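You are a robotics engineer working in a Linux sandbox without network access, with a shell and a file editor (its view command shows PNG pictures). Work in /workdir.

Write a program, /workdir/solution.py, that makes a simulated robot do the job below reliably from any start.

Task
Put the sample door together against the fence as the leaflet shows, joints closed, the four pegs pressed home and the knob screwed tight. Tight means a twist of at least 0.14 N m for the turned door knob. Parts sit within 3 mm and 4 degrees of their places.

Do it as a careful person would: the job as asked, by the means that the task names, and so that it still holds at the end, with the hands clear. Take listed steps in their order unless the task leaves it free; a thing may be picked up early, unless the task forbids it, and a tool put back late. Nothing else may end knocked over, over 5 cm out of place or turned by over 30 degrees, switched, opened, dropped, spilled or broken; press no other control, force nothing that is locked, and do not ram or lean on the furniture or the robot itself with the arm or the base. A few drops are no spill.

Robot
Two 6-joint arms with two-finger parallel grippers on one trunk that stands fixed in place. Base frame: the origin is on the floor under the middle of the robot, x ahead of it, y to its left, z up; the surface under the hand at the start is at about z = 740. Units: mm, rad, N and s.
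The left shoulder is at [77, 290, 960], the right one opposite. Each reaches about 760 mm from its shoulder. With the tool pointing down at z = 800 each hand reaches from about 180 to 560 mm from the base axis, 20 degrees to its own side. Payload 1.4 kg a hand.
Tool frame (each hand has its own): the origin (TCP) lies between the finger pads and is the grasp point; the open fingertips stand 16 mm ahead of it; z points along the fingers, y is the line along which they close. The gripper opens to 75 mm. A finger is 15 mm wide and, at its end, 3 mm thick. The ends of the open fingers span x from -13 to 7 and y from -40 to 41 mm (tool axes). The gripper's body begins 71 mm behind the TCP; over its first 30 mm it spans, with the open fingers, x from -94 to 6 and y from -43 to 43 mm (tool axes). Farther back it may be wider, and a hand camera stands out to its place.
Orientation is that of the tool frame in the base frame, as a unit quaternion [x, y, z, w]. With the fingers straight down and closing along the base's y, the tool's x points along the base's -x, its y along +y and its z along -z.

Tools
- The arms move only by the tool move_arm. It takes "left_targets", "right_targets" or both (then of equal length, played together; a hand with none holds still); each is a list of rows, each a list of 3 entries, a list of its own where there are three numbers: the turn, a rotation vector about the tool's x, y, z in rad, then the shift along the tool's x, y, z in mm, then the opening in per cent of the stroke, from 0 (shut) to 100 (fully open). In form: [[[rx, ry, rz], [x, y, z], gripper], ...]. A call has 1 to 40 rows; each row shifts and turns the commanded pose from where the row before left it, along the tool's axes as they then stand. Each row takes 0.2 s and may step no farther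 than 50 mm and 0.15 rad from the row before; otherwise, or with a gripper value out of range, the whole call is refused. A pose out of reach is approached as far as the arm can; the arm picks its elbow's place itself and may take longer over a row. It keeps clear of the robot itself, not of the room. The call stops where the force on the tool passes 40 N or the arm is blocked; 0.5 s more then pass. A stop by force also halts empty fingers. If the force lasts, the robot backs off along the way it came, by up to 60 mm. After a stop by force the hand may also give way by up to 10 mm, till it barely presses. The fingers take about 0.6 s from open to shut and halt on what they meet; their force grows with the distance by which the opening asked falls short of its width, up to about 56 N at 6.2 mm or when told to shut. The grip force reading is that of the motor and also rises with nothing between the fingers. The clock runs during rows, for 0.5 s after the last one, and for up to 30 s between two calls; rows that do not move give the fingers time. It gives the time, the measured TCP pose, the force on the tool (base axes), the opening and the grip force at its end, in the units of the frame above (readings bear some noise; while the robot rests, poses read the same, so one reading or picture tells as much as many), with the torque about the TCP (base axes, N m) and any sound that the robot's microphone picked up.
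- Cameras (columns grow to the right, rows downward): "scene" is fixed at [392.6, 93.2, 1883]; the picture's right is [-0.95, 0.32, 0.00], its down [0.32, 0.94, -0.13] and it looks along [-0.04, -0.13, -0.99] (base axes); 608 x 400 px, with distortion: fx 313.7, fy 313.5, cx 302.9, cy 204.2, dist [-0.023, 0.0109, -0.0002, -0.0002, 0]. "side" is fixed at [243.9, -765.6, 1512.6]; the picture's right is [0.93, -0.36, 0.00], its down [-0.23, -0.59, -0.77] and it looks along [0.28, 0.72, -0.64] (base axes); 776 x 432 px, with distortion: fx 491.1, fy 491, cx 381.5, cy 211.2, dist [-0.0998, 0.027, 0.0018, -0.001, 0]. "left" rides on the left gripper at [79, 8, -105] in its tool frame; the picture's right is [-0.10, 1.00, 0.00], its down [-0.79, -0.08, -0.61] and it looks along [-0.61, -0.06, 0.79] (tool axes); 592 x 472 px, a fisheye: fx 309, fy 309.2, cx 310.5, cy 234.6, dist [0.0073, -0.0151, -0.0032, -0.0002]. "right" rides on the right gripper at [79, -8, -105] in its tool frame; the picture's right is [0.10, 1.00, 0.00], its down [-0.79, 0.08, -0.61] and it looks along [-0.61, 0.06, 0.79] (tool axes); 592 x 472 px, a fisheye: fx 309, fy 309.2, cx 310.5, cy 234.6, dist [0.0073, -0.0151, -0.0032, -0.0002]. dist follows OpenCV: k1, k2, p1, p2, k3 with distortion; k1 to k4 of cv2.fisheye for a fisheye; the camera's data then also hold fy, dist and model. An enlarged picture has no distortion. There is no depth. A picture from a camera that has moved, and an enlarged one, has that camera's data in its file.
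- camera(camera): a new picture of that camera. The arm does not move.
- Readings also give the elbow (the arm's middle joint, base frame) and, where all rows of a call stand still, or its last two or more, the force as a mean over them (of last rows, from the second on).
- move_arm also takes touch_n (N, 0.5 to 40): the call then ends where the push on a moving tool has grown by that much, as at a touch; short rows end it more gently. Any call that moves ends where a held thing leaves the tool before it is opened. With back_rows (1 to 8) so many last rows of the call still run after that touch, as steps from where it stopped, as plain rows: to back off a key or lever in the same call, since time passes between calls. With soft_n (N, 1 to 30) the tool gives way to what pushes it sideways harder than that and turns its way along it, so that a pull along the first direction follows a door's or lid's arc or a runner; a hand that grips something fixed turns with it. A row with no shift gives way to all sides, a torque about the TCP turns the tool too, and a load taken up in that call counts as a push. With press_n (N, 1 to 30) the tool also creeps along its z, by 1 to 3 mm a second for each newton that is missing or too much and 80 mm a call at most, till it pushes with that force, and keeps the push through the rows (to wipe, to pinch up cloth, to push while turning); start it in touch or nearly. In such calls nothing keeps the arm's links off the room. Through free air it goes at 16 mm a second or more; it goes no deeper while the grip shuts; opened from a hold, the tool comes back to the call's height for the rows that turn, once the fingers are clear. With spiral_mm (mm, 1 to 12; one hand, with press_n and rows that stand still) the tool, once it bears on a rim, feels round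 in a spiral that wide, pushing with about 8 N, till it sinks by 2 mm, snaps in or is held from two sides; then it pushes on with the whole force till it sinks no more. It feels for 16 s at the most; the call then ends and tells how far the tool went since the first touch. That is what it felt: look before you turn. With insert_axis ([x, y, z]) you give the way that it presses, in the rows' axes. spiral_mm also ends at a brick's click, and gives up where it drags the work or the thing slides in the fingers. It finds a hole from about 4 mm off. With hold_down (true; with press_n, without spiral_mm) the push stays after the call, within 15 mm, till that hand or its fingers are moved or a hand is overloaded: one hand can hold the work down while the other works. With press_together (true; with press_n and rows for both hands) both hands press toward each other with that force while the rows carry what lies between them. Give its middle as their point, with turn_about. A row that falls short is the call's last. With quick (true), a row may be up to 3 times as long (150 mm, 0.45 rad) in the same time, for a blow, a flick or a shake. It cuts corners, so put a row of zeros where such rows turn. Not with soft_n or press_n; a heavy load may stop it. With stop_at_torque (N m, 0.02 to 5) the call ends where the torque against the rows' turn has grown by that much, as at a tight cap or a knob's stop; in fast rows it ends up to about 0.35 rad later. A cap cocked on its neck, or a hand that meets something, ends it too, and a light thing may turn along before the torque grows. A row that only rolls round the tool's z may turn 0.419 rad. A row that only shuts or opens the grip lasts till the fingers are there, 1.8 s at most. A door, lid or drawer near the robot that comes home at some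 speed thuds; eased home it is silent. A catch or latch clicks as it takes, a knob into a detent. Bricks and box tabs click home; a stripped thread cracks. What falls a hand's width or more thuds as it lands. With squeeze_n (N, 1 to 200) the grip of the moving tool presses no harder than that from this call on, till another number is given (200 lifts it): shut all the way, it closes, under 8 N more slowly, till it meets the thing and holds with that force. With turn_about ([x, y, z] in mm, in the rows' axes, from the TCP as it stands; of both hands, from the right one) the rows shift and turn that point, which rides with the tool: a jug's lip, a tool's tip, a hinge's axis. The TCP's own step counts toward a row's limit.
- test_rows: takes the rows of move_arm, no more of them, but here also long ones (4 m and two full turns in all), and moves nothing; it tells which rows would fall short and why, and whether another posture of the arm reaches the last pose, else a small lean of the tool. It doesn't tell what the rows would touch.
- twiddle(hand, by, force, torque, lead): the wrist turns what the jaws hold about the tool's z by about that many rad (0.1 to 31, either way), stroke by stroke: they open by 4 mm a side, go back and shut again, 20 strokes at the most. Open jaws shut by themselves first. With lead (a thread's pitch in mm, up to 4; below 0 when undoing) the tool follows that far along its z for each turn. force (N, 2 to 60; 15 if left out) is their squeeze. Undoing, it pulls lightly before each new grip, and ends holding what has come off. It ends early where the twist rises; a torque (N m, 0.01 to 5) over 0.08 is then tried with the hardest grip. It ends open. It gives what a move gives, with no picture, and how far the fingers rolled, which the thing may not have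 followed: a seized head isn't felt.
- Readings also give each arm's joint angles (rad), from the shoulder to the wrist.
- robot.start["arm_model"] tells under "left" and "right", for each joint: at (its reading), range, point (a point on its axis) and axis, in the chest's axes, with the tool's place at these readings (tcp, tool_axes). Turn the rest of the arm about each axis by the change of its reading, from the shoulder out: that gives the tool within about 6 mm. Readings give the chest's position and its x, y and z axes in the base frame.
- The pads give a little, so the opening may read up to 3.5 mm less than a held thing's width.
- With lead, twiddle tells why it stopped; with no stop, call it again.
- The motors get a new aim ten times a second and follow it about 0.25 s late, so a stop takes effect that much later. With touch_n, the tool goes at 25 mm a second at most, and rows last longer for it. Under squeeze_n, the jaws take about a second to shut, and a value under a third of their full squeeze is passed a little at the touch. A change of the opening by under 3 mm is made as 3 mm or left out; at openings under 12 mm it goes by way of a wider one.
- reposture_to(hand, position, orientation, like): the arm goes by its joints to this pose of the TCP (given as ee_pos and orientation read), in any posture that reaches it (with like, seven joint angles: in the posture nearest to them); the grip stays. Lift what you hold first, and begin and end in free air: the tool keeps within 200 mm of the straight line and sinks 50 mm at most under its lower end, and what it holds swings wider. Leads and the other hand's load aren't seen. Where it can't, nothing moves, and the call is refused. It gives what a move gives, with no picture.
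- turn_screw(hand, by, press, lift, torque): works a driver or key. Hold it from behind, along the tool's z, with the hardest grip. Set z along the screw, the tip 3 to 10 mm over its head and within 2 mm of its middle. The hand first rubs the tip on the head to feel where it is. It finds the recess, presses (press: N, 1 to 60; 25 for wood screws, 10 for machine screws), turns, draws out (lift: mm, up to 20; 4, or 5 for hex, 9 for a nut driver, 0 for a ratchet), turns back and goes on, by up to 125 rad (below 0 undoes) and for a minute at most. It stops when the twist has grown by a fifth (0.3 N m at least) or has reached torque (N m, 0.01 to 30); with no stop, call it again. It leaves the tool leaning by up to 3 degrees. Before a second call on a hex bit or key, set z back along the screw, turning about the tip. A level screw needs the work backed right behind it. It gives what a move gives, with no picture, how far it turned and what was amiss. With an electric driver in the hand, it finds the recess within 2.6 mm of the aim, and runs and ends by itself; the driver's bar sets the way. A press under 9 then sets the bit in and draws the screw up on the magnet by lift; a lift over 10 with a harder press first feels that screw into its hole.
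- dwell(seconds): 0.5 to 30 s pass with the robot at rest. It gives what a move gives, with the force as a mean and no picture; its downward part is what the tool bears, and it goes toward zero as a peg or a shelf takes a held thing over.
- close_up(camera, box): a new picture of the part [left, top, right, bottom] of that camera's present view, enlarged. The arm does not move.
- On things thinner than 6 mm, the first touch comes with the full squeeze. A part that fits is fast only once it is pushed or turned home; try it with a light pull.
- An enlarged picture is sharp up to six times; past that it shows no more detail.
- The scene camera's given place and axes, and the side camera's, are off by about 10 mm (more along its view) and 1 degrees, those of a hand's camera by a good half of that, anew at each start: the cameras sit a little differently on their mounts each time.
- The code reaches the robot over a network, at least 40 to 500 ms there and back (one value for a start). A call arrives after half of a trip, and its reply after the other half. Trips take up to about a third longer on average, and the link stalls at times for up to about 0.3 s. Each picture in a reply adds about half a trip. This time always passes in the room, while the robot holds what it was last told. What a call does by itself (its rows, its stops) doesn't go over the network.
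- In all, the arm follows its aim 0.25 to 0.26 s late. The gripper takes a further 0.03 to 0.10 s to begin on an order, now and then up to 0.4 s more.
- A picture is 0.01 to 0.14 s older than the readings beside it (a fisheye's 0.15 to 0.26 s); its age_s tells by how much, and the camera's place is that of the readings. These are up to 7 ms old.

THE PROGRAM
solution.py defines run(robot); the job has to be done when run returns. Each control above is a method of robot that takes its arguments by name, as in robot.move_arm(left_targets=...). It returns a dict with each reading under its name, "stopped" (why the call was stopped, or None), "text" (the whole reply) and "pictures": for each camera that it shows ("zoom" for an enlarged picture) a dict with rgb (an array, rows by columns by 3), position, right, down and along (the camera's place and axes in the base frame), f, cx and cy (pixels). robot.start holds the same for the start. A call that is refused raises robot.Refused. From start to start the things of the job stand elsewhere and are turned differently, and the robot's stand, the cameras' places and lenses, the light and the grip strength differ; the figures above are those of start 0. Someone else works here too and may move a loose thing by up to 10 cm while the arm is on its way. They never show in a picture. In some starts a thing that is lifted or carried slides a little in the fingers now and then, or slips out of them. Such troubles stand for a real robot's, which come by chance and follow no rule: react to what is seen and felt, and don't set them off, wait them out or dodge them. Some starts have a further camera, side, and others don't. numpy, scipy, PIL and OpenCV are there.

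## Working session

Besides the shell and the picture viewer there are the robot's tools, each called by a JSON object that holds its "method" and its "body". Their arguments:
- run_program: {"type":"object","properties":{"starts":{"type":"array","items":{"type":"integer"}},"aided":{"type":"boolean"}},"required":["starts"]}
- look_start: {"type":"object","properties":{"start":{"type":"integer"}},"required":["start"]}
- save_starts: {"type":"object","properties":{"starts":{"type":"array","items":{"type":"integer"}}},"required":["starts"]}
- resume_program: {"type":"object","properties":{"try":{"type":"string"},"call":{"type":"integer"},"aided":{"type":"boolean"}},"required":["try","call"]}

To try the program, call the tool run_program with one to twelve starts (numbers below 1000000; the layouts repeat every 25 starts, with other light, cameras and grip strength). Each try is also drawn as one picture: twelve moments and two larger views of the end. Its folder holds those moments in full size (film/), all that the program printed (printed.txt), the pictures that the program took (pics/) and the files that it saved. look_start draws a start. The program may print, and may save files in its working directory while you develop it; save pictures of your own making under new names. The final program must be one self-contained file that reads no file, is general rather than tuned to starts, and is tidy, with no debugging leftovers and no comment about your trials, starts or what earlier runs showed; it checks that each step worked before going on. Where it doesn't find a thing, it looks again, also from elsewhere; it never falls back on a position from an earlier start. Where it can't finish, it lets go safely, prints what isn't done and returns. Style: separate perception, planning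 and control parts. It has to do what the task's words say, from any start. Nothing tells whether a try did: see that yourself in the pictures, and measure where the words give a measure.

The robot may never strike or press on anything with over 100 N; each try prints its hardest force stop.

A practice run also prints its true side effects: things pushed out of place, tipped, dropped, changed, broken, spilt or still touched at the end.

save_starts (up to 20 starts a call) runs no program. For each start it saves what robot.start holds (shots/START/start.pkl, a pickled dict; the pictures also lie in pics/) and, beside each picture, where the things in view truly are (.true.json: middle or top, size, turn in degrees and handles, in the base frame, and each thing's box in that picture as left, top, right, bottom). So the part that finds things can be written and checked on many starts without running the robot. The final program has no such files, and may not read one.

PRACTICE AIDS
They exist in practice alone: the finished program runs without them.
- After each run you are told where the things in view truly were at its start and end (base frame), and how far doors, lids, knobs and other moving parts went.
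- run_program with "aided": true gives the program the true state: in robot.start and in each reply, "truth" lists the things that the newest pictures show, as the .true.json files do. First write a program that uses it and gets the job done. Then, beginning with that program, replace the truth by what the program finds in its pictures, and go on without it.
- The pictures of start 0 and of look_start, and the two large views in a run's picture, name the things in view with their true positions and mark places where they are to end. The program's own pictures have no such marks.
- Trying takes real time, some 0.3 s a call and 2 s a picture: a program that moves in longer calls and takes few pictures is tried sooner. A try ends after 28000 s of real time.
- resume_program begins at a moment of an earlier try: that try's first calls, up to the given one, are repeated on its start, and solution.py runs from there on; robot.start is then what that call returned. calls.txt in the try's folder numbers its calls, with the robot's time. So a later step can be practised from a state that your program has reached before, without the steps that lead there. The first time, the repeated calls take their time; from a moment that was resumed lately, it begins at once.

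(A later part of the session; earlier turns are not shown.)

```bash
cd /workdir && cat src/70_job*
```

```text
# ----------------------------------------------------------------------------
# The job
# ----------------------------------------------------------------------------

TRIES = 8


class Job:
    """Does whatever the bench shows to be next in the leaflet's order, till nothing is left."""

    def __init__(self, robot):
        self.worker = Worker(robot)
        self.bench = self.worker.bench
        self.door = Door(self.bench)
        self.begun = set()
        self.tries = collections.Counter()
        self.pushes = collections.Counter()
        self.silent = collections.Counter()
        self.closed_at = None
        self.tight = False

    def next_step(self):
        """What isn't done yet, and the method with its arguments that does it; None when the door is finished."""
        filled, strays = self.door.filled(), self.door.strays()
        empty = next((slot for slot in SLOTS if slot not in filled), None)
        short = self.short_slots(filled)
        holes = [] if empty else [functools.partial(self.door.hole, slot, side, filled[slot]) for slot, side in HOLES]
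        pegged = [self.door.standing_at("peg", hole()) in self.bench.ties for hole in holes]
        wanted = empty.kind if empty else "knob" if all(pegged) else "peg"
        astray = self.door.is_astray()
        if strays and (short or astray or [part.kind for part in strays] != [wanted]):
            return f"clearing the {strays[0].kind} out of the way", self.clear, strays[0]
        if astray:
            return "bringing the frame back to the fence", self.bring_back
        upcoming = TONGUED if TONGUED in filled and filled[TONGUED].pose[0, 3] < TONGUED.mouth - 10 else empty
        crooked = set(short) <= {upcoming} and self.crooked_rail(upcoming, filled)
        if crooked:
            return f"squaring the rails for {upcoming.name}", self.square, crooked, filled[crooked]
        if short:
            last = list(filled)[-1]
            slot = next((slot for slot in short if slot in RAILS and last is not TONGUED), last)
            return f"pushing {slot.name} home", self.push_home, slot, filled[slot]
        if not empty and abs(filled[TONGUED].pose[1, 3]) > (1.2 if self.tight else 2.5):
            return "squaring the door", self.shift, filled[TONGUED], lambda: 0.0
        if empty:
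            return f"laying {empty.name}", self.lay, empty
        if not all(pegged):
            number = pegged.index(False)
            return f"pressing peg {number + 1} home", self.fit_peg, holes[number], filled[HOLES[number][0]], self.door.hole(*HOLES[number])
        if not self.tight:
            return "screwing the knob tight", self.fit_knob, functools.partial(self.door.stud, filled[TONGUED])
        return None

    def short_slots(self, filled):
        """The slots whose parts have yet to be pushed home.

        The tongued stile takes all others along. It is closed by a firm push, and again if it has given since.
        """
        if TONGUED in filled and filled[TONGUED].pose[0, 3] > TONGUED.mouth:
            return [TONGUED] if self.closed_at is None or filled[TONGUED].pose[0, 3] < self.closed_at - 0.9 else []
        return [slot for slot, part in filled.items() if slot.lacking(part) > HOME]

    def crooked_rail(self, slot, filled):
        """The rail whose rear tenon has to be set right before a slot's part can come in; None if both will do."""
        if slot not in (*BOARDS, TONGUED):
            return None
        outward = [(self.door.tenon(rail, filled[rail], -1)[1] - filled[GROOVED].pose[1, 3]) * side - HOLE_Y
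                   for rail, side in zip(RAILS, both(1))]
        narrowest, widest, skew = (-1.2, 1.2, 2.5) if slot is TONGUED else (-2.5, 6, 3.5)
        if narrowest < sum(outward) < widest and abs(outward[1] - outward[0]) / 2 < skew:
            return None
        return RAILS[np.argmax(np.abs(outward))]

    def choose(self, kind, goal):
        """The loose part of a kind to take next: one that is in the way, else the nearest that a hand can take."""
        if not any(part.kind == kind for part in self.door.loose()):
            self.worker.survey()
            self.worker.scout(kind)
        strays = self.door.strays()

        def rank(part):
            awkward = part.has_fallen or part.bottom < -5 or not is_level(part)
            return part not in strays, awkward, round(part.middle[0] / 20), -abs(part.middle[1])
        parts = sorted((part for part in self.door.loose() if part.kind == kind), key=rank)
        if not parts:
            raise Trouble(f"no loose {kind} is to be seen")
        return next((part for part in parts if len(parts) == 1 or self.worker.planner.fetch(part, goal)), parts[0])

    def clear(self, part):
        self.worker.take(part, Goal([], usual_grips(part.kind)), aside=True)

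    def lay(self, slot, part=None):
        """Set a part down at the entry of its slot. One that has got stuck on its way in is drawn back first."""
        arm = self.worker.take(part or self.choose(slot.kind, slot.goal), slot.goal)
        if part and arm.load[0, 3] > slot.entry[0, 3] + 2:
            self.worker.withdraw(arm, slot.entry[0, 3])
        self.pushes[slot] = 0
        tolerance = spread(1.5, 1.5, 1.2, 1) if slot in BOARDS else np.r_[1.5, 0.6, spread(0, 0.7, 1.2, 1)[2:]]
        point = (-slot.rear * 99, 1, 0) if slot in RAILS else (0, 0, 0)
        self.worker.put(arm, lambda: self.door.entry(slot), tolerance, point)

    def push_home(self, slot, part):
        """Push a part home, more firmly each time. A rail that is caught at its mortise is set straight first.

        A part that stays short after all that is laid anew.
        """
        tries = self.pushes[slot]
        self.pushes[slot] += 1
        inside = part.pose[0, 3] > slot.mouth + 12
        if tries >= (5 if inside or slot is TONGUED else 3) and slot.lacking(part) > HOME and not self.door.is_pegged:
            self.bench.release(part)
            self.lay(slot, part)
        elif slot is TONGUED:
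            self.close(part, tries)
        else:
            if tries and slot in RAILS and not inside:
                place = self.door.straight(slot, part) @ flat(0, -0.7 * tries)
                self.worker.steer(part, shoulder_grips(-slot.rear), place)
            hanging = math.copysign(55, yaw_of(part.pose)) if slot in BOARDS and abs(yaw_of(part.pose)) > 0.045 else 0
            self.worker.shove(part, lambda: self.door.home(slot, part), slot.rear_face, min(3 + 4 * tries, 12), hanging)
        if slot.lacking(part) <= HOME:
            self.pushes[slot] = 0
            filled = self.door.filled()
            for held in RAILS if slot is TONGUED else {slot} & {*BOARDS}:
                self.bench.tie(filled[held], filled[GROOVED], filled[GROOVED].pose @ inverse(GROOVED.place) @ held.place)

    def close(self, stile, tries):
        """Line the tongued stile up and push it over the tenons. If one end hangs back, that end is pushed level first."""
        line = functools.partial(self.door.middle_line, TONGUED)
        if stile.pose[0, 3] < TONGUED.mouth + 4 and abs(line() - stile.pose[1, 3]) > ON_LINE / (2 if tries else 1):
            self.shift(stile, line)
        x, yaw = stile.pose[0, 3], yaw_of(stile.pose)
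        if abs(yaw) > 0.02 and TONGUED.mouth - 3 < x < TONGUED.place[0, 3] - 4:
            aim = flat(x + HOLE_Y * abs(yaw) + 2, stile.pose[1, 3])
            self.worker.shove(stile, lambda: aim, TONGUED.rear_face, 4.0, math.copysign(80, yaw))
            return
        self.worker.shove(stile, lambda: self.door.home(TONGUED, stile), TONGUED.rear_face, 8.0,
                          mouth=TONGUED.mouth if x < TONGUED.mouth + 4 else None, slack=ON_LINE * (1.5 + 0.4 * tries))
        if TONGUED.lacking(stile) <= 2:
            self.closed_at = min(stile.pose[0, 3], TONGUED.place[0, 3] + 0.3)

    def shift(self, stile, line):
        """Push the tongued stile by one of its ends till its middle lies on a line."""
        face = (0, 1 if stile.pose[1, 3] > line() else -1)
        self.worker.inch(stile, lambda: shifted(stile.pose, y=line() - stile.pose[1, 3]), face)

    def square(self, slot, rail):
        self.worker.steer(rail, tenon_grips(slot.rear), self.door.straight(slot, rail))

    def bring_back(self):
        """Push the frame in line with the stops, and walk it in between them."""
        self.worker.survey()
        if not self.door.is_astray():
            return
        self.closed_at = None
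        open_behind = list(self.door.built())[-1] in BOARDS
        with self.bench.frame_as_one() as frame:
            for _ in range(40):
                ends = front_corners(frame.pose)
                off_line = carry(frame.pose, frame.shape.middle)[1]
                if abs(off_line) > (9 if ends[:, 0].max() > STOP_X else 4) or abs(yaw_of(frame.pose)) > 0.1:
                    self.line_frame_up(frame)
                elif ends[:, 0].min() < FENCE_X - 9:
                    self.walk_frame(frame, ends)
                else:
                    return
                if open_behind:
                    self.worker.gather(frame)
        raise Trouble("it doesn't go in between the stops")

    def line_frame_up(self, frame):
        push = self.worker.planner.slide(frame)
        if push is None:
            raise Trouble("no hand can push it the right way")
        face, along, step = push
        self.worker.shove(frame, lambda: frame.pose @ step, face, along=along)

    def walk_frame(self, frame, ends):
        """Push the end that lags past the other. If only the other is in, that goes over to its stop first, to make room."""
        lagging, leading = sorted(ends, key=lambda end: end[0] + 0.7 * abs(end[1]))
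        side = 1 if lagging[1] > 0 else -1
        if lagging[0] < STOP_X + 1.5 < leading[0]:
            def at_its_stop():
                return shifted(frame.pose, y=-131.6 * side - carry(frame.pose, (FENCE_X, -130 * side, 0))[1])
            along = next((x for x in (105, 60) if self.worker.planner.can_push(frame, (0, side), x, frame.pose)), 20)
            self.worker.inch(frame, at_its_stop, (0, side), along)
        step = sliding(frame, REAR, side * HOLE_Y, min(leading[0] + 12, FENCE_X) - lagging[0])
        self.worker.shove(frame, lambda: frame.pose @ step, REAR, along=side * HOLE_Y)

    def fit_peg(self, hole, stile, home):
        """A peg is home once it has been heard to snap in. If it stays high, the frame is closed again first."""
        goal = Goal([hole(), raised(hole(), PEG_SEAT - THICKNESS)], usual_grips("peg"))
        standing = self.door.standing_at("peg", hole())
        peg = standing or self.choose("peg", goal)
        arm = self.worker.take(peg, goal)
        self.bench.release(peg)
        snaps = arm.snaps
        if standing:
            self.worker.sink(arm, hole())
        else:
            self.worker.seek(arm, hole)
        self.worker.press(arm, snaps)
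        height = max(arm.load[2, 3], PEG_SEAT)
        self.bench.built_in[peg] = raised(home, height - THICKNESS)
        self.worker.let_go(arm, pose((*hole()[:2, 3], height)))
        if arm.snaps == snaps:
            if height > PEG_SEAT + 3:
                self.closed_at = None
                raise Trouble("the peg sticks in its hole")
            self.silent[peg] += 1
            if self.silent[peg] < 3:
                raise Trouble("the peg hasn't snapped in")
            print(f"While {self.task}: it is down as far as it goes, but it wasn't heard to snap in.")
        self.bench.tie(peg, stile, raised(hole(), PEG_SEAT - THICKNESS))

    def fit_knob(self, stud):
        goal = Goal([raised(stud(), -8)], round_grips("knob", (TURNING_TILT,)))
        knob = self.door.standing_at("knob", stud())
        if knob is None:
            knob = self.choose("knob", goal)
            self.worker.start_thread(self.worker.take(knob, goal), stud)
        self.bench.built_in[knob] = raised(TONGUED.place, THICKNESS)
        grip = goal.grips[0]
        arm = max(self.worker.arms, key=lambda arm: np.subtract(*self.worker.planner.sweep(arm, knob.pose, grip.tool))
                  - 0.8 * arm.parked)
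        self.worker.screw(arm, knob, stud, grip)
        self.tight, self.closed_at = True, None

    def advance(self):
        """Do the next step. Tells if there was none left."""
        if self.bench.stale:
            self.worker.survey()
        self.door.note_progress()
        step = self.next_step()
        if step is None:
            return True
        self.task, method, *arguments = step
        if self.task not in self.begun:
            self.begun.add(self.task)
            self.tries.clear()
        self.tries[self.task] += 1
        method(*arguments)
        return False

    def run(self):
        self.task = "finding the parts"
        for _ in range(120):
            try:
                if self.advance():
                    self.worker.survey()
                    if self.next_step() is None:
                        print("The door is finished.")
                        return
            except Trouble as trouble:
                print(f"While {self.task}: {trouble}.")
                self.tries["trouble"] += 0.4
                with contextlib.suppress(Trouble):
                    self.worker.recover()
            if max(self.tries.values(), default=0) > TRIES:
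                break
        print(f"Not done: {self.task} and the steps after it.")
        with contextlib.suppress(Trouble):
            self.worker.recover()
            for arm in self.worker.arms:
                self.worker.park(arm)


def run(robot):
    Job(robot).run()
```

```bash
cd /workdir && cat src/38_bench* src/35_search*
```

```text
# ----------------------------------------------------------------------------
# Perception: keeping track of the bench
# ----------------------------------------------------------------------------

LIKELY_KIT = flat(485, -30, 0, TABLE_HEIGHT + KIT_HEIGHT)
LEAST_DOUBT = level_doubt(0.3, 0.12)


class Trouble(Exception):
    """A step didn't work out."""


def on_sight_line(eye, seen, before):
    """A picture hardly tells how far off a small thing is. In the hand it stays put, or it slides along its axis."""
    sight, away = unit(seen[:3, 3] - eye), before[:3, 3] - eye
    distance = sight @ away
    if np.linalg.norm(distance * sight - away) > 1.6 and abs(sight @ before[:3, 2]) < 0.9:
        distance = np.linalg.lstsq(np.stack([sight, before[:3, 2]], axis=1), away, rcond=None)[0][0]
    return pose(eye + distance * sight, seen[:3, :3])


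class Bench:
    """Where the kit and its parts are, as the cameras have shown them.

    The parts that are built in, each with its place in the finished door, make up the frame.
    """

    def __init__(self, robot):
        self.robot = robot
        self.kit = Body("kit", np.eye(4))
        self.parts = []
        self.built_in = {}
        self.ties = {}
        self.mistaken = []
        self.kit_pose = LIKELY_KIT
        self.felt = {}
        self.stale = True

    @property
    def bodies(self):
        return [self.kit] + self.parts

    def others(self, *parts):
        return [body for body in self.bodies if body not in parts]

    def of_kind(self, kind):
        return [part for part in self.parts if part.kind == kind]

    def missing(self, kind):
        return LOOSE_PARTS[kind] - len(self.of_kind(kind))

    def tie(self, part, host, place):
        """A part that sits fast on another is no longer judged by itself: it goes where its host goes."""
        self.ties[part] = host, inverse(host.pose) @ place
        self.move_tied()

    def move_tied(self):
        for part, (host, place) in self.ties.items():
            part.pose = host.pose @ place

    def release(self, part):
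        """A part no longer counts as built in, and neither do those that came after it."""
        members = list(self.built_in)
        for member in members[members.index(part):] if part in members else ():
            del self.built_in[member]
            self.ties.pop(member, None)

    def frame(self):
        """All that is built in as one body. Its pose tells how far it is off its place."""
        stile, place = next(iter(self.built_in.items()))
        off = stile.pose @ inverse(place)
        return Body("frame", flat(*off[:2, 3], yaw_of(off)), level_doubt(1.5, 1), joined_shape(self.built_in))

    def move_frame(self, frame, tolerance):
        """Put each part that is built in where the frame has it, unless it is about there already."""
        for part, place in self.built_in.items():
            there = flat(*frame.pose[:2, 3], yaw_of(frame.pose), part.pose[2, 3] - place[2, 3]) @ place
            if np.any(np.abs(gap(part.pose, there)) > tolerance):
                part.pose, part.doubt = there, np.maximum(part.doubt, level_doubt(1.5, 1))
        self.move_tied()

    def find_frame(self, views):
        if self.built_in:
            self.move_frame(search_frame(views, self.others(*self.built_in), self.frame()), spread(5, 4))

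    @contextlib.contextmanager
    def frame_as_one(self):
        """For a while, the frame stands in for its parts."""
        frame = self.frame()
        self.parts = [part for part in self.parts if part not in self.built_in] + [frame]
        try:
            yield frame
        finally:
            self.parts = [part for part in self.parts if part is not frame] + list(self.built_in)
            self.move_frame(frame, 0)

    def unsettle(self):
        """After a push, any part of the door may have moved a little."""
        for part in self.parts:
            if abs(part.middle[1]) < 140:
                part.doubt = np.maximum(part.doubt, level_doubt(1.2, 1))

    def overview(self):
        """Enlarged views of the kit and the table round it from the scene camera."""
        picture = self.robot.camera(camera="scene")["pictures"]["scene"]
        whole = find_kit(picture, self.kit_pose)
        if whole is None:
            raise Trouble("the kit board doesn't show in the scene camera")
        self.kit_pose = stated_pose(picture) @ inverse(whole.pose)
        views = []
        for y in (-310, 0, 310):
            corners = whole.pixels(np.array(box((-230, 190), (y - 190, y + 190), (0,)), float))
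            limits = np.r_[np.maximum(corners.min(axis=0), 0), np.minimum(corners.max(axis=0), whole.size - 1)]
            picture = self.robot.close_up(camera="scene", box=[int(limit) for limit in limits])["pictures"]["zoom"]
            place = inverse(self.kit_pose) @ stated_pose(picture)
            doubt = spread(2, 0.2, 4, 0.3) * (1, 1 if y else 0.1, 1, 1, 1, 1)
            view = View(picture, place, about_origin(place, np.diag(doubt ** 2)))
            view.balance([self.kit], whole.felt)
            Fit(view, self.bodies, [self.kit], {}, (5, 4, 3, 2))
            views.append(view)
        return views

    def survey(self):
        """With both hands empty and out of the way, check the known parts and find the missing ones."""
        views = self.overview()
        self.find_frame(views)
        known, self.parts, unsure = self.parts or [Body("grooved stile", flat(FENCE_X - 19, 0), level_doubt(2, 1))], [], []
        pegged = any(part.kind == "peg" for part in self.built_in)
        for part in known:
            view, rest = clearest(views, part.middle), [self.kit] + [other for other in known if other is not part]
            seen = part.copy(level_doubt(1.5, 1))
            if part in self.ties or pegged and part in self.built_in and part.kind in FLAT_PARTS:
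                self.parts.append(part)
            elif examine(view, rest, seen)[0] > STILL_THERE:
                moved = np.linalg.norm(seen.middle - part.middle)
                part.pose = seen.pose if moved > 4 and part not in self.built_in else part.pose
                part.doubt = seen.doubt if moved > 2 else part.doubt
                self.parts.append(part)
            elif (standing_out(view, rest + [part], part) or 0) > 0.4:
                (self.parts if part in self.built_in else unsure).append(part)
            else:
                self.release(part)
        self.find_missing(views, self.mistaken)
        for part in unsure:
            if self.missing(part.kind) and not any(overlap(part, other) for other in self.parts):
                self.parts.append(part)
        self.stale = False

    def find_missing(self, views, ruled_out=()):
        for peg in pegs_in_holder():
            if self.missing("peg") and not any(overlap(peg, other) for other in [*self.parts, *ruled_out]):
                if examine(clearest(views, peg.middle), self.bodies, peg.copy(0))[0] > FOUND:
                    self.parts.append(peg)
        for kind in LOOSE_PARTS:
            if self.missing(kind):
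                self.parts += search(views, self.bodies, kind, self.missing(kind), ruled_out)

    def hand_view(self, arm):
        """A picture from a hand, set where the arm's calibration has it."""
        picture = arm.picture()
        if arm.mount is None:
            rough = View(picture, arm.tool @ arm.stated_mount, None)
            rough.balance(self.bodies + hand_bodies(arm.tool, arm.opening))
            arm.mount = fit_mount(picture, arm.stated_mount, np.diag(spread(6, 0.4) ** 2), arm.opening, rough.felt)[0].pose
        camera, covariance = arm.calibration.expect(arm.joints, arm.play, arm.mount)
        view = View(picture, camera, covariance, hand_bodies(arm.tool, arm.opening))
        if arm.held:
            arm.held.pose = arm.tool @ arm.hold
            view.riders.append(arm.held)
        view.balance(self.bodies + view.riders, self.felt.get(arm.side))
        return view

    def align(self, view, unsure):
        """Fit a hand's camera, and the parts, to its picture."""
        bodies = self.bodies + view.riders
        wanted = [body for body in bodies if body.kind not in ("fingers", "palm") and body not in self.ties]
        priors = {item: item.pose for item in [view] + wanted}
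        ahead = carry(view.pose, [[0, 0, 150]])
        if pixel_doubt(view, ahead, view.pose[:3, 3], view.covariance) > 5:
            place_camera(view, bodies)
            view.balance(bodies, view.felt)
            priors.update({rider: rider.pose for rider in view.riders})
        fit = Fit(view, bodies, wanted, priors)
        for body in (body for body in unsure if body in wanted):
            alone = fit_alone(view, bodies, body, fit.priors[body])
            if alone.beats(fit, body):
                fit = Fit(view, bodies, wanted, fit.priors | {body: alone.priors[body]}, (4, 2.5, 2))
            body.pose = fit.poses[body]
        return fit

    def look(self, arm, *unsure):
        """Look through a hand's camera. This corrects the arm's calibration, the parts in view and the one held."""
        view = self.hand_view(arm)
        unsure = [*unsure, arm.held] if arm.held else unsure
        before = {body: body.pose for body in self.parts + view.riders}
        expected, covariance = view.pose, view.covariance
        for widening in (1, 3, 8):
            view.covariance = covariance * widening ** 2
            fit = self.align(view, unsure)
            if fit.share > 0.4:
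                break
            view.pose = expected
            for body, place in before.items():
                body.pose = place
        else:
            raise Trouble(f"the kit doesn't show as expected in the {arm.side} camera")
        arm.calibration.learn(view.pose, fit.covariance)
        self.felt[arm.side] = view.felt
        if arm.held:
            tool = view.pose @ inverse(arm.mount)
            if arm.held.kind in ROUND_PARTS and arm.held.doubt[2] > 1:
                arm.held.pose = on_sight_line(view.pose[:3, 3], arm.held.pose, tool @ arm.hold)
            arm.hold = inverse(tool) @ arm.held.pose
        for part in (part for part in self.parts if part not in self.ties):
            if fit.counts[part] > 100 and fit.shares[part] < 0.4:
                self.follow(view, part, fit.shares[part])
            elif fit.shares[part] > 0.3 and is_level(part):
                part.doubt = np.maximum(fit.doubts[part], LEAST_DOUBT)
            elif not is_level(part):
                bring_to_rest(part, view.pose[:3, 3], self.others(part))
        self.move_tied()
        return view, fit

    def follow(self, view, part, share):
        """Look near by for a part that fits badly where it was. One that is built in can't have gone far by itself."""
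        seen = part.copy(level_doubt(6, 3))
        score = examine(view, self.others(part), seen)[0]
        plausible = part not in self.built_in or np.linalg.norm(seen.middle - part.middle) < 5
        if plausible and score > max(FOUND, share + 0.1):
            part.pose, part.doubt = seen.pose, np.maximum(part.doubt, level_doubt(1, 0.5))
        elif share < 0.2:
            self.stale = True
            if part in self.built_in and part.kind in FLAT_PARTS:
                raise Trouble("the frame isn't where it was")

    def inspect(self, arm, part):
        """Look at a part before touching it: is it there, and which way round? If not, is it near by?"""
        part.doubt = np.maximum(part.doubt, level_doubt(2, 1.5))
        view, _ = self.look(arm, part)
        others = self.others(part)
        loose = part.kind in LOOSE_PARTS and part not in self.built_in
        options = [part.copy(level_doubt(2, 1.5))]
        if loose and part.kind in FLAT_PARTS:
            options.append(reversed_body(options[0]))
            if at_the_edge(*part.middle[:2]).any():
                options += layings(part.kind, *part.middle[:2], yaw_of(part.pose), others)
        elif loose and part.bottom > ground(others, part.middle) - 2:
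            options += postures(part.kind, view.pose[:3, 3], part.middle, others)
        score, seen = likeliest(view, others, options)
        if score < STILL_THERE:
            self.stale = True
            seen = next(iter(search([view], others, part.kind, 1)), None) if loose else None
        if seen is None:
            if loose and part.kind in ROUND_PARTS:
                self.parts.remove(part)
                self.mistaken.append(part)
            elif part.kind in ROUND_PARTS:
                self.release(part)
            raise Trouble(f"the {part.kind} isn't where it was")
        if seen is not options[0]:
            part.pose, part.doubt = seen.pose, seen.doubt

# ----------------------------------------------------------------------------
# Perception: finding things
# ----------------------------------------------------------------------------

LOOSE_PARTS = {"grooved stile": 1, "tongued stile": 1, "rail": 2, "board": 4, "knob": 1, "peg": 4}
SEARCH_HALF = KIT_HALF + (130, 150)
STILL_THERE = 0.28
FOUND = 0.4
PLAIN = 0.6
RESTING_LEANS = {"peg": (0, 90), "knob": (0, 74, 90, 180)}


def level_doubt(shift, turn_deg):
    """The doubt of a thing that is known to stand squarely on something level."""
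    return spread(shift, turn_deg, 0.05, 0.03)


def is_level(body):
    return body.doubt[3] < 0.01


def ground(bodies, points):
    """The height of whatever lies highest at these places."""
    sky = np.array([0, 0, 5e4])
    rays = unit(points.reshape(-1, 3) * (1, 1, 0) - sky)
    reach = cast(bodies, sky, rays)[0]
    return np.maximum(sky[2] + reach * rays[:, 2], -KIT_HEIGHT).reshape(points.shape[:-1])


def resting(kind, x, y, yaw, bodies):
    """How a flat part with its middle over (x, y) would lie on the kit, the table and these bodies."""
    shape = SHAPES[kind]
    sole = shape.corners[shape.corners[:, 2] < 0.1]
    xs, ys = (np.linspace(low, high, int((high - low) / 6) + 2) for low, high in zip(sole.min(0)[:2], sole.max(0)[:2]))
    hull = np.vstack([box(xs, ys, (0,)), shape.points[::8]]) - (0, 0, THICKNESS / 2)
    rolls, pitches = np.radians(np.arange(-39, 40, 3)), np.radians(np.arange(-12, 12.1, 1.5))
    leans = [(a, b, 0) for a in rolls for b in pitches] if len(xs) > len(ys) else [(b, a, 0) for a in rolls for b in pitches]
    turns = rotation((0, 0, yaw)) @ rotation(leans)
    points = np.einsum("kij,nj->kni", turns, hull) + (x, y, 0)
    heights = (ground(bodies, points) - points[..., 2]).max(axis=1)
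    best = np.argmin(heights + np.linalg.norm(leans, axis=1))
    place = pose((x, y, heights[best]), turns[best]) @ pose((0, 0, -THICKNESS / 2))
    near_edge = abs(np.max(np.abs((x, y)) - KIT_HALF)) < 6
    sure = lean_of(place) < 0.01 and not near_edge
    return Body(kind, place, level_doubt(3, 2) if sure else spread(4, 3, 4, 9))


def bring_to_rest(body, eye, bodies):
    """A picture hardly tells how far off a part is. One that leans is moved along the line of sight till it touches."""
    sight = body.middle - eye
    for _ in range(0 if is_level(body) else 2):
        points = carry(body.pose, body.shape.points)
        heights = points[:, 2] - ground(bodies, points)
        clear = min(heights[points[:, 2].argmin()], np.percentile(heights, 5))
        body.pose = shifted(body.pose, *(sight / -sight[2] * np.clip(clear, -4, 4)))


def leaning_over(kind, lean):
    """The pose of a round part that rests on the mat with its middle over the origin and its top toward +x."""
    body = Body(kind, pose(turn=rotation((0, lean, 0))) @ pose(-SHAPES[kind].middle))
    return shifted(body.pose, z=-body.bottom)


def pegs_in_holder():
    return [Body("peg", flat(x, HOLDER_Y, 0, PEG_FOOT), level_doubt(0.5, 0.01)) for x in HOLDER_XS]


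def postures(kind, eye, spot, bodies):
    """The ways in which a round part may stand or lie if an eye sees its middle toward a spot. Upright comes first."""
    options = [peg for peg in pegs_in_holder() if kind == "peg" and not any(overlap(peg, other) for other in bodies[1:])
               and np.linalg.norm(np.cross(unit(spot - eye), peg.middle - eye)) < 18]
    for lean in np.radians(RESTING_LEANS[kind]):
        lying = math.sin(lean) > 0.5
        place, middle = leaning_over(kind, lean), spot
        for _ in range(2):
            floor = float(ground(bodies, middle))
            height = floor + carry(place, SHAPES[kind].middle)[2]
            middle = eye + (spot - eye) * (eye[2] - height) / (eye[2] - spot[2])
        options += [Body(kind, flat(*middle[:2], yaw, floor) @ place, level_doubt(3, 12 if lying else 0.01))
                    for yaw in np.radians(np.arange(0, 360, 30) if lying else [0])]
    return options


def plan_view(views, bodies, material, height, cell):
    """A map from above of where the views show a material that none of the bodies accounts for."""
    xs, ys = (np.arange(-half, half, cell) for half in SEARCH_HALF)
    points = np.stack(np.meshgrid(xs, ys, [height], indexing="ij"), axis=-1).reshape(-1, 3)
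    total, count = np.zeros(len(points)), np.full(len(points), 1e-6)
    for view in views:
        pixels = view.pixels(points)
        shown = np.flatnonzero(view.shows(pixels))
        belief = sample(view.belief[material], pixels[shown])
        likely = belief > 0.1
        eye = view.pose[:3, 3]
        met = cast(bodies + view.riders, eye, unit(points[shown[likely]] - eye))[2]
        belief[likely] *= ~np.isin(met, (material, BLACK))
        total[shown] += belief
        count[shown] += 1
    return (total / count).reshape(len(xs), len(ys)).astype(np.float32)


def stencil(shape, place, cell, border):
    """Weights that take the mean just inside a shape's outline from above, less the mean of a border round it."""
    half = int((np.linalg.norm(shape.high - shape.low) / 2 + border) / cell) + 2
    inside = np.zeros((2 * half + 1,) * 2, np.uint8)
    for solid in shape.solids:
        corners = (carry(place, solid.corners)[:, 1::-1] / cell + half) * 16
        cv2.fillConvexPoly(inside, cv2.convexHull(corners.round().astype(np.int32)), 1, shift=4)
    away, within = (cv2.distanceTransform(area, cv2.DIST_L2, 3) * cell for area in (1 - inside, inside))
    rim, band = (away > 0.3 * border) & (away <= border), (within > 0) & (within <= 20)
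    return (band / band.sum() - rim / rim.sum()).astype(np.float32)


def peaks(chart, cell, shape, lying, yaws, border, count):
    """The best places (score, x, y, yaw) for a shape on a map."""
    scores = np.array([cv2.filter2D(chart, -1, stencil(shape, flat(0, 0, yaw) @ lying, cell, border),
                                    borderType=cv2.BORDER_CONSTANT) for yaw in yaws])
    best = scores.max(axis=0)
    found = []
    for _ in range(count):
        i, j = np.unravel_index(best.argmax(), best.shape)
        found.append((best[i, j], i * cell - SEARCH_HALF[0], j * cell - SEARCH_HALF[1], yaws[scores[:, i, j].argmax()]))
        cv2.circle(best, (int(j), int(i)), int(25 / cell), -1.0, -1)
    return found


def find_kit(picture, guess):
    """A view of the kit from a fixed camera, found from a guess of the kit's pose in the base frame; None if it isn't there."""
    kit, camera = Body("kit", np.eye(4)), inverse(guess) @ stated_pose(picture)
    rough = View(picture, camera, None)
    rough.balance([kit])
    chart = sum(weight * plan_view([rough], [], material, 0, 5) for material, weight in ((FELT, 1), (PINE, 0.5), (CEDAR, 0.5)))
    rated = []
    for score, x, y, yaw in peaks(chart, 5, kit.shape, np.eye(4), np.radians(np.arange(-15, 16)), 20, 4):
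        place = inverse(flat(x, y, yaw)) @ camera
        view = View(picture, place, about_origin(place, np.diag(spread(6, 1.0, 12, 1.0) ** 2)))
        view.balance([kit])
        place_by_felt(view)
        rated.append((score + Fit(view, [kit], [kit], {}, (2.5, 2, 2, 2)).share, view))
    score, view = max(rated, key=lambda pair: pair[0])
    return view if score > 0.5 else None


def place_by_felt(view):
    """Move a fixed camera till the felt's colour ends at the kit's outline. An edge alone may be that of a shadow."""
    points = np.array(box(*(np.arange(-half - 18, half + 19, 5) for half in KIT_HALF), (0,)))
    beyond = (np.abs(points[:, :2]) - KIT_HALF).max(axis=1)
    at_end = np.abs(points[:, 1]) > KIT_HALF[1] - 18
    chosen = thinned([(beyond > -18) & at_end, (beyond > -18) & ~at_end], 500)
    maps = [view.belief[FELT], 1 - view.belief[FELT]]
    step = best_step(view, points[chosen], maps, (beyond[chosen] > 0).astype(int), view.pose[:3, 3], view.covariance, -1)
    view.move(nudge(view.pose, step))


def about_origin(place, covariance):
    """The covariance of a pose that rides on a frame with the given covariance."""
    lever = np.vstack([motion(place[None, :3, 3], np.zeros(3))[0], np.eye(6)[3:]])
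    return lever @ covariance @ lever.T + FIXED_CAMERA


def examine(view, bodies, body):
    """Fit one body to a view whose camera is known. Tells how well it fits, from 0 to 1, and its edges' evidence."""
    everything = bodies + view.riders + [body] * (body not in bodies)
    fit = fit_alone(view, everything, body, body.pose)
    return fit.shares[body] * math.sqrt(standing_out(view, everything, body) or 0.0), fit.evidence[body]


def clearest(views, point):
    return min(views, key=lambda view: np.max(np.abs(view.pixels(point) / view.size - 0.5)))


def reversed_body(body):
    """A flat part turned end for end in its place."""
    return Body(body.kind, body.pose @ flat(0, 0, math.pi), body.doubt)


def at_the_edge(x, y):
    """Which way is outward, for a flat part that may lean on the kit's edge; zero elsewhere."""
    return np.sign((x, y)) * (np.abs(np.abs((x, y)) - KIT_HALF - 12) < 24)


def layings(kind, x, y, yaw, bodies):
    """The ways in which a flat part may lie about a place: either way round, over the kit's edge or on other parts."""
    outward = at_the_edge(x, y)
    options = [resting(kind, *((x, y) + shift * outward), yaw, bodies[:1])
               for shift in (0, 5, -5, -10)[:4 if outward.any() else 1]]
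    if any(overlap(options[0], other) for other in bodies[1:]):
        options.append(resting(kind, x, y, yaw, bodies))
    return options + [reversed_body(option) for option in options]


def guesses(views, bodies, kind, count):
    """Poses in which a missing thing may lie, by the outline of its colour."""
    shape = SHAPES[kind]
    material = shape.solids[0].material
    yaws = np.radians(np.arange(0, 180, 5))
    if kind in FLAT_PARTS:
        chart = plan_view(views, bodies, material, THICKNESS - 4, 2.5)
        for score, x, y, yaw in peaks(chart, 2.5, shape, np.eye(4), yaws, 12, count):
            if score > 0.25:
                yield layings(kind, x, y, yaw, bodies)
        return
    chart = plan_view(views, bodies, material, shape.high[0], 1.5)
    for score, x, y, _ in peaks(chart, 1.5, shape, leaning_over(kind, math.pi / 2), yaws[::3], 8, count):
        if score > 0.2:
            spot = np.array([x, y, shape.high[0]])
            yield postures(kind, clearest(views, spot).pose[:3, 3], spot, bodies)


def likeliest(view, bodies, options):
    """The score and the body of the option that a view bears out best. A round part that plainly stands does so."""
    rated = []
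    for body in options:
        rated.append((*examine(view, bodies, body), body))
        if body.kind in ROUND_PARTS and not body.has_fallen and rated[-1][0] > PLAIN:
            return rated[-1][0], body
    least = 0.65 * max(score for score, _, _ in rated)
    score, _, body = max((rating for rating in rated if rating[0] >= least),
                         key=lambda rating: rating[1] * (1 if is_level(rating[2]) else 0.9))
    bring_to_rest(body, view.pose[:3, 3], bodies)
    return score, body


def overlap(body, other):
    """Whether two bodies claim the same room."""
    if np.linalg.norm(body.middle - other.middle) < 6:
        return True
    core = body.middle + 0.6 * (carry(body.pose, body.shape.points) - body.middle)
    return depth_in(other, core).max() > 2


def search_frame(views, bodies, frame):
    """The joined parts as one body: where they were if they show plainly there, else where they show best."""
    def rating(body):
        return *examine(clearest(views, body.middle), bodies, body), body

    rated = [rating(frame.copy(level_doubt(2, 1)))]
    if rated[0][0] < PLAIN:
        chart = sum(plan_view(views, bodies, material, THICKNESS - 4, 2.5) for material in (PINE, CEDAR))
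        centred = pose(-frame.shape.middle * (1, 1, 0))
        for _, x, y, yaw in peaks(chart, 2.5, frame.shape, centred, np.radians(np.arange(-90, 91, 3)), 12, 4):
            rated.append(rating(Body("frame", flat(x, y, yaw) @ centred, level_doubt(4, 2), frame.shape)))
    score, _, body = max(rated, key=lambda entry: entry[0] + 0.1 * (entry is rated[0]))
    return body if score > STILL_THERE else frame


def search(views, bodies, kind, missing, ruled_out=()):
    """Find up to so many things of a kind that the bodies don't account for, but none where one was seen by mistake."""
    rated = [likeliest(clearest(views, options[0].middle), bodies, options)
             for options in guesses(views, bodies, kind, missing + 2 + len(ruled_out))
             if all(other.kind != kind or np.linalg.norm(other.middle - options[0].middle) > 20 for other in ruled_out)]
    found = []
    for score, body in sorted(rated, key=lambda pair: -pair[0]):
        if score > FOUND and not any(overlap(body, other) for other in found):
            found.append(body)
    return found[:missing]
```

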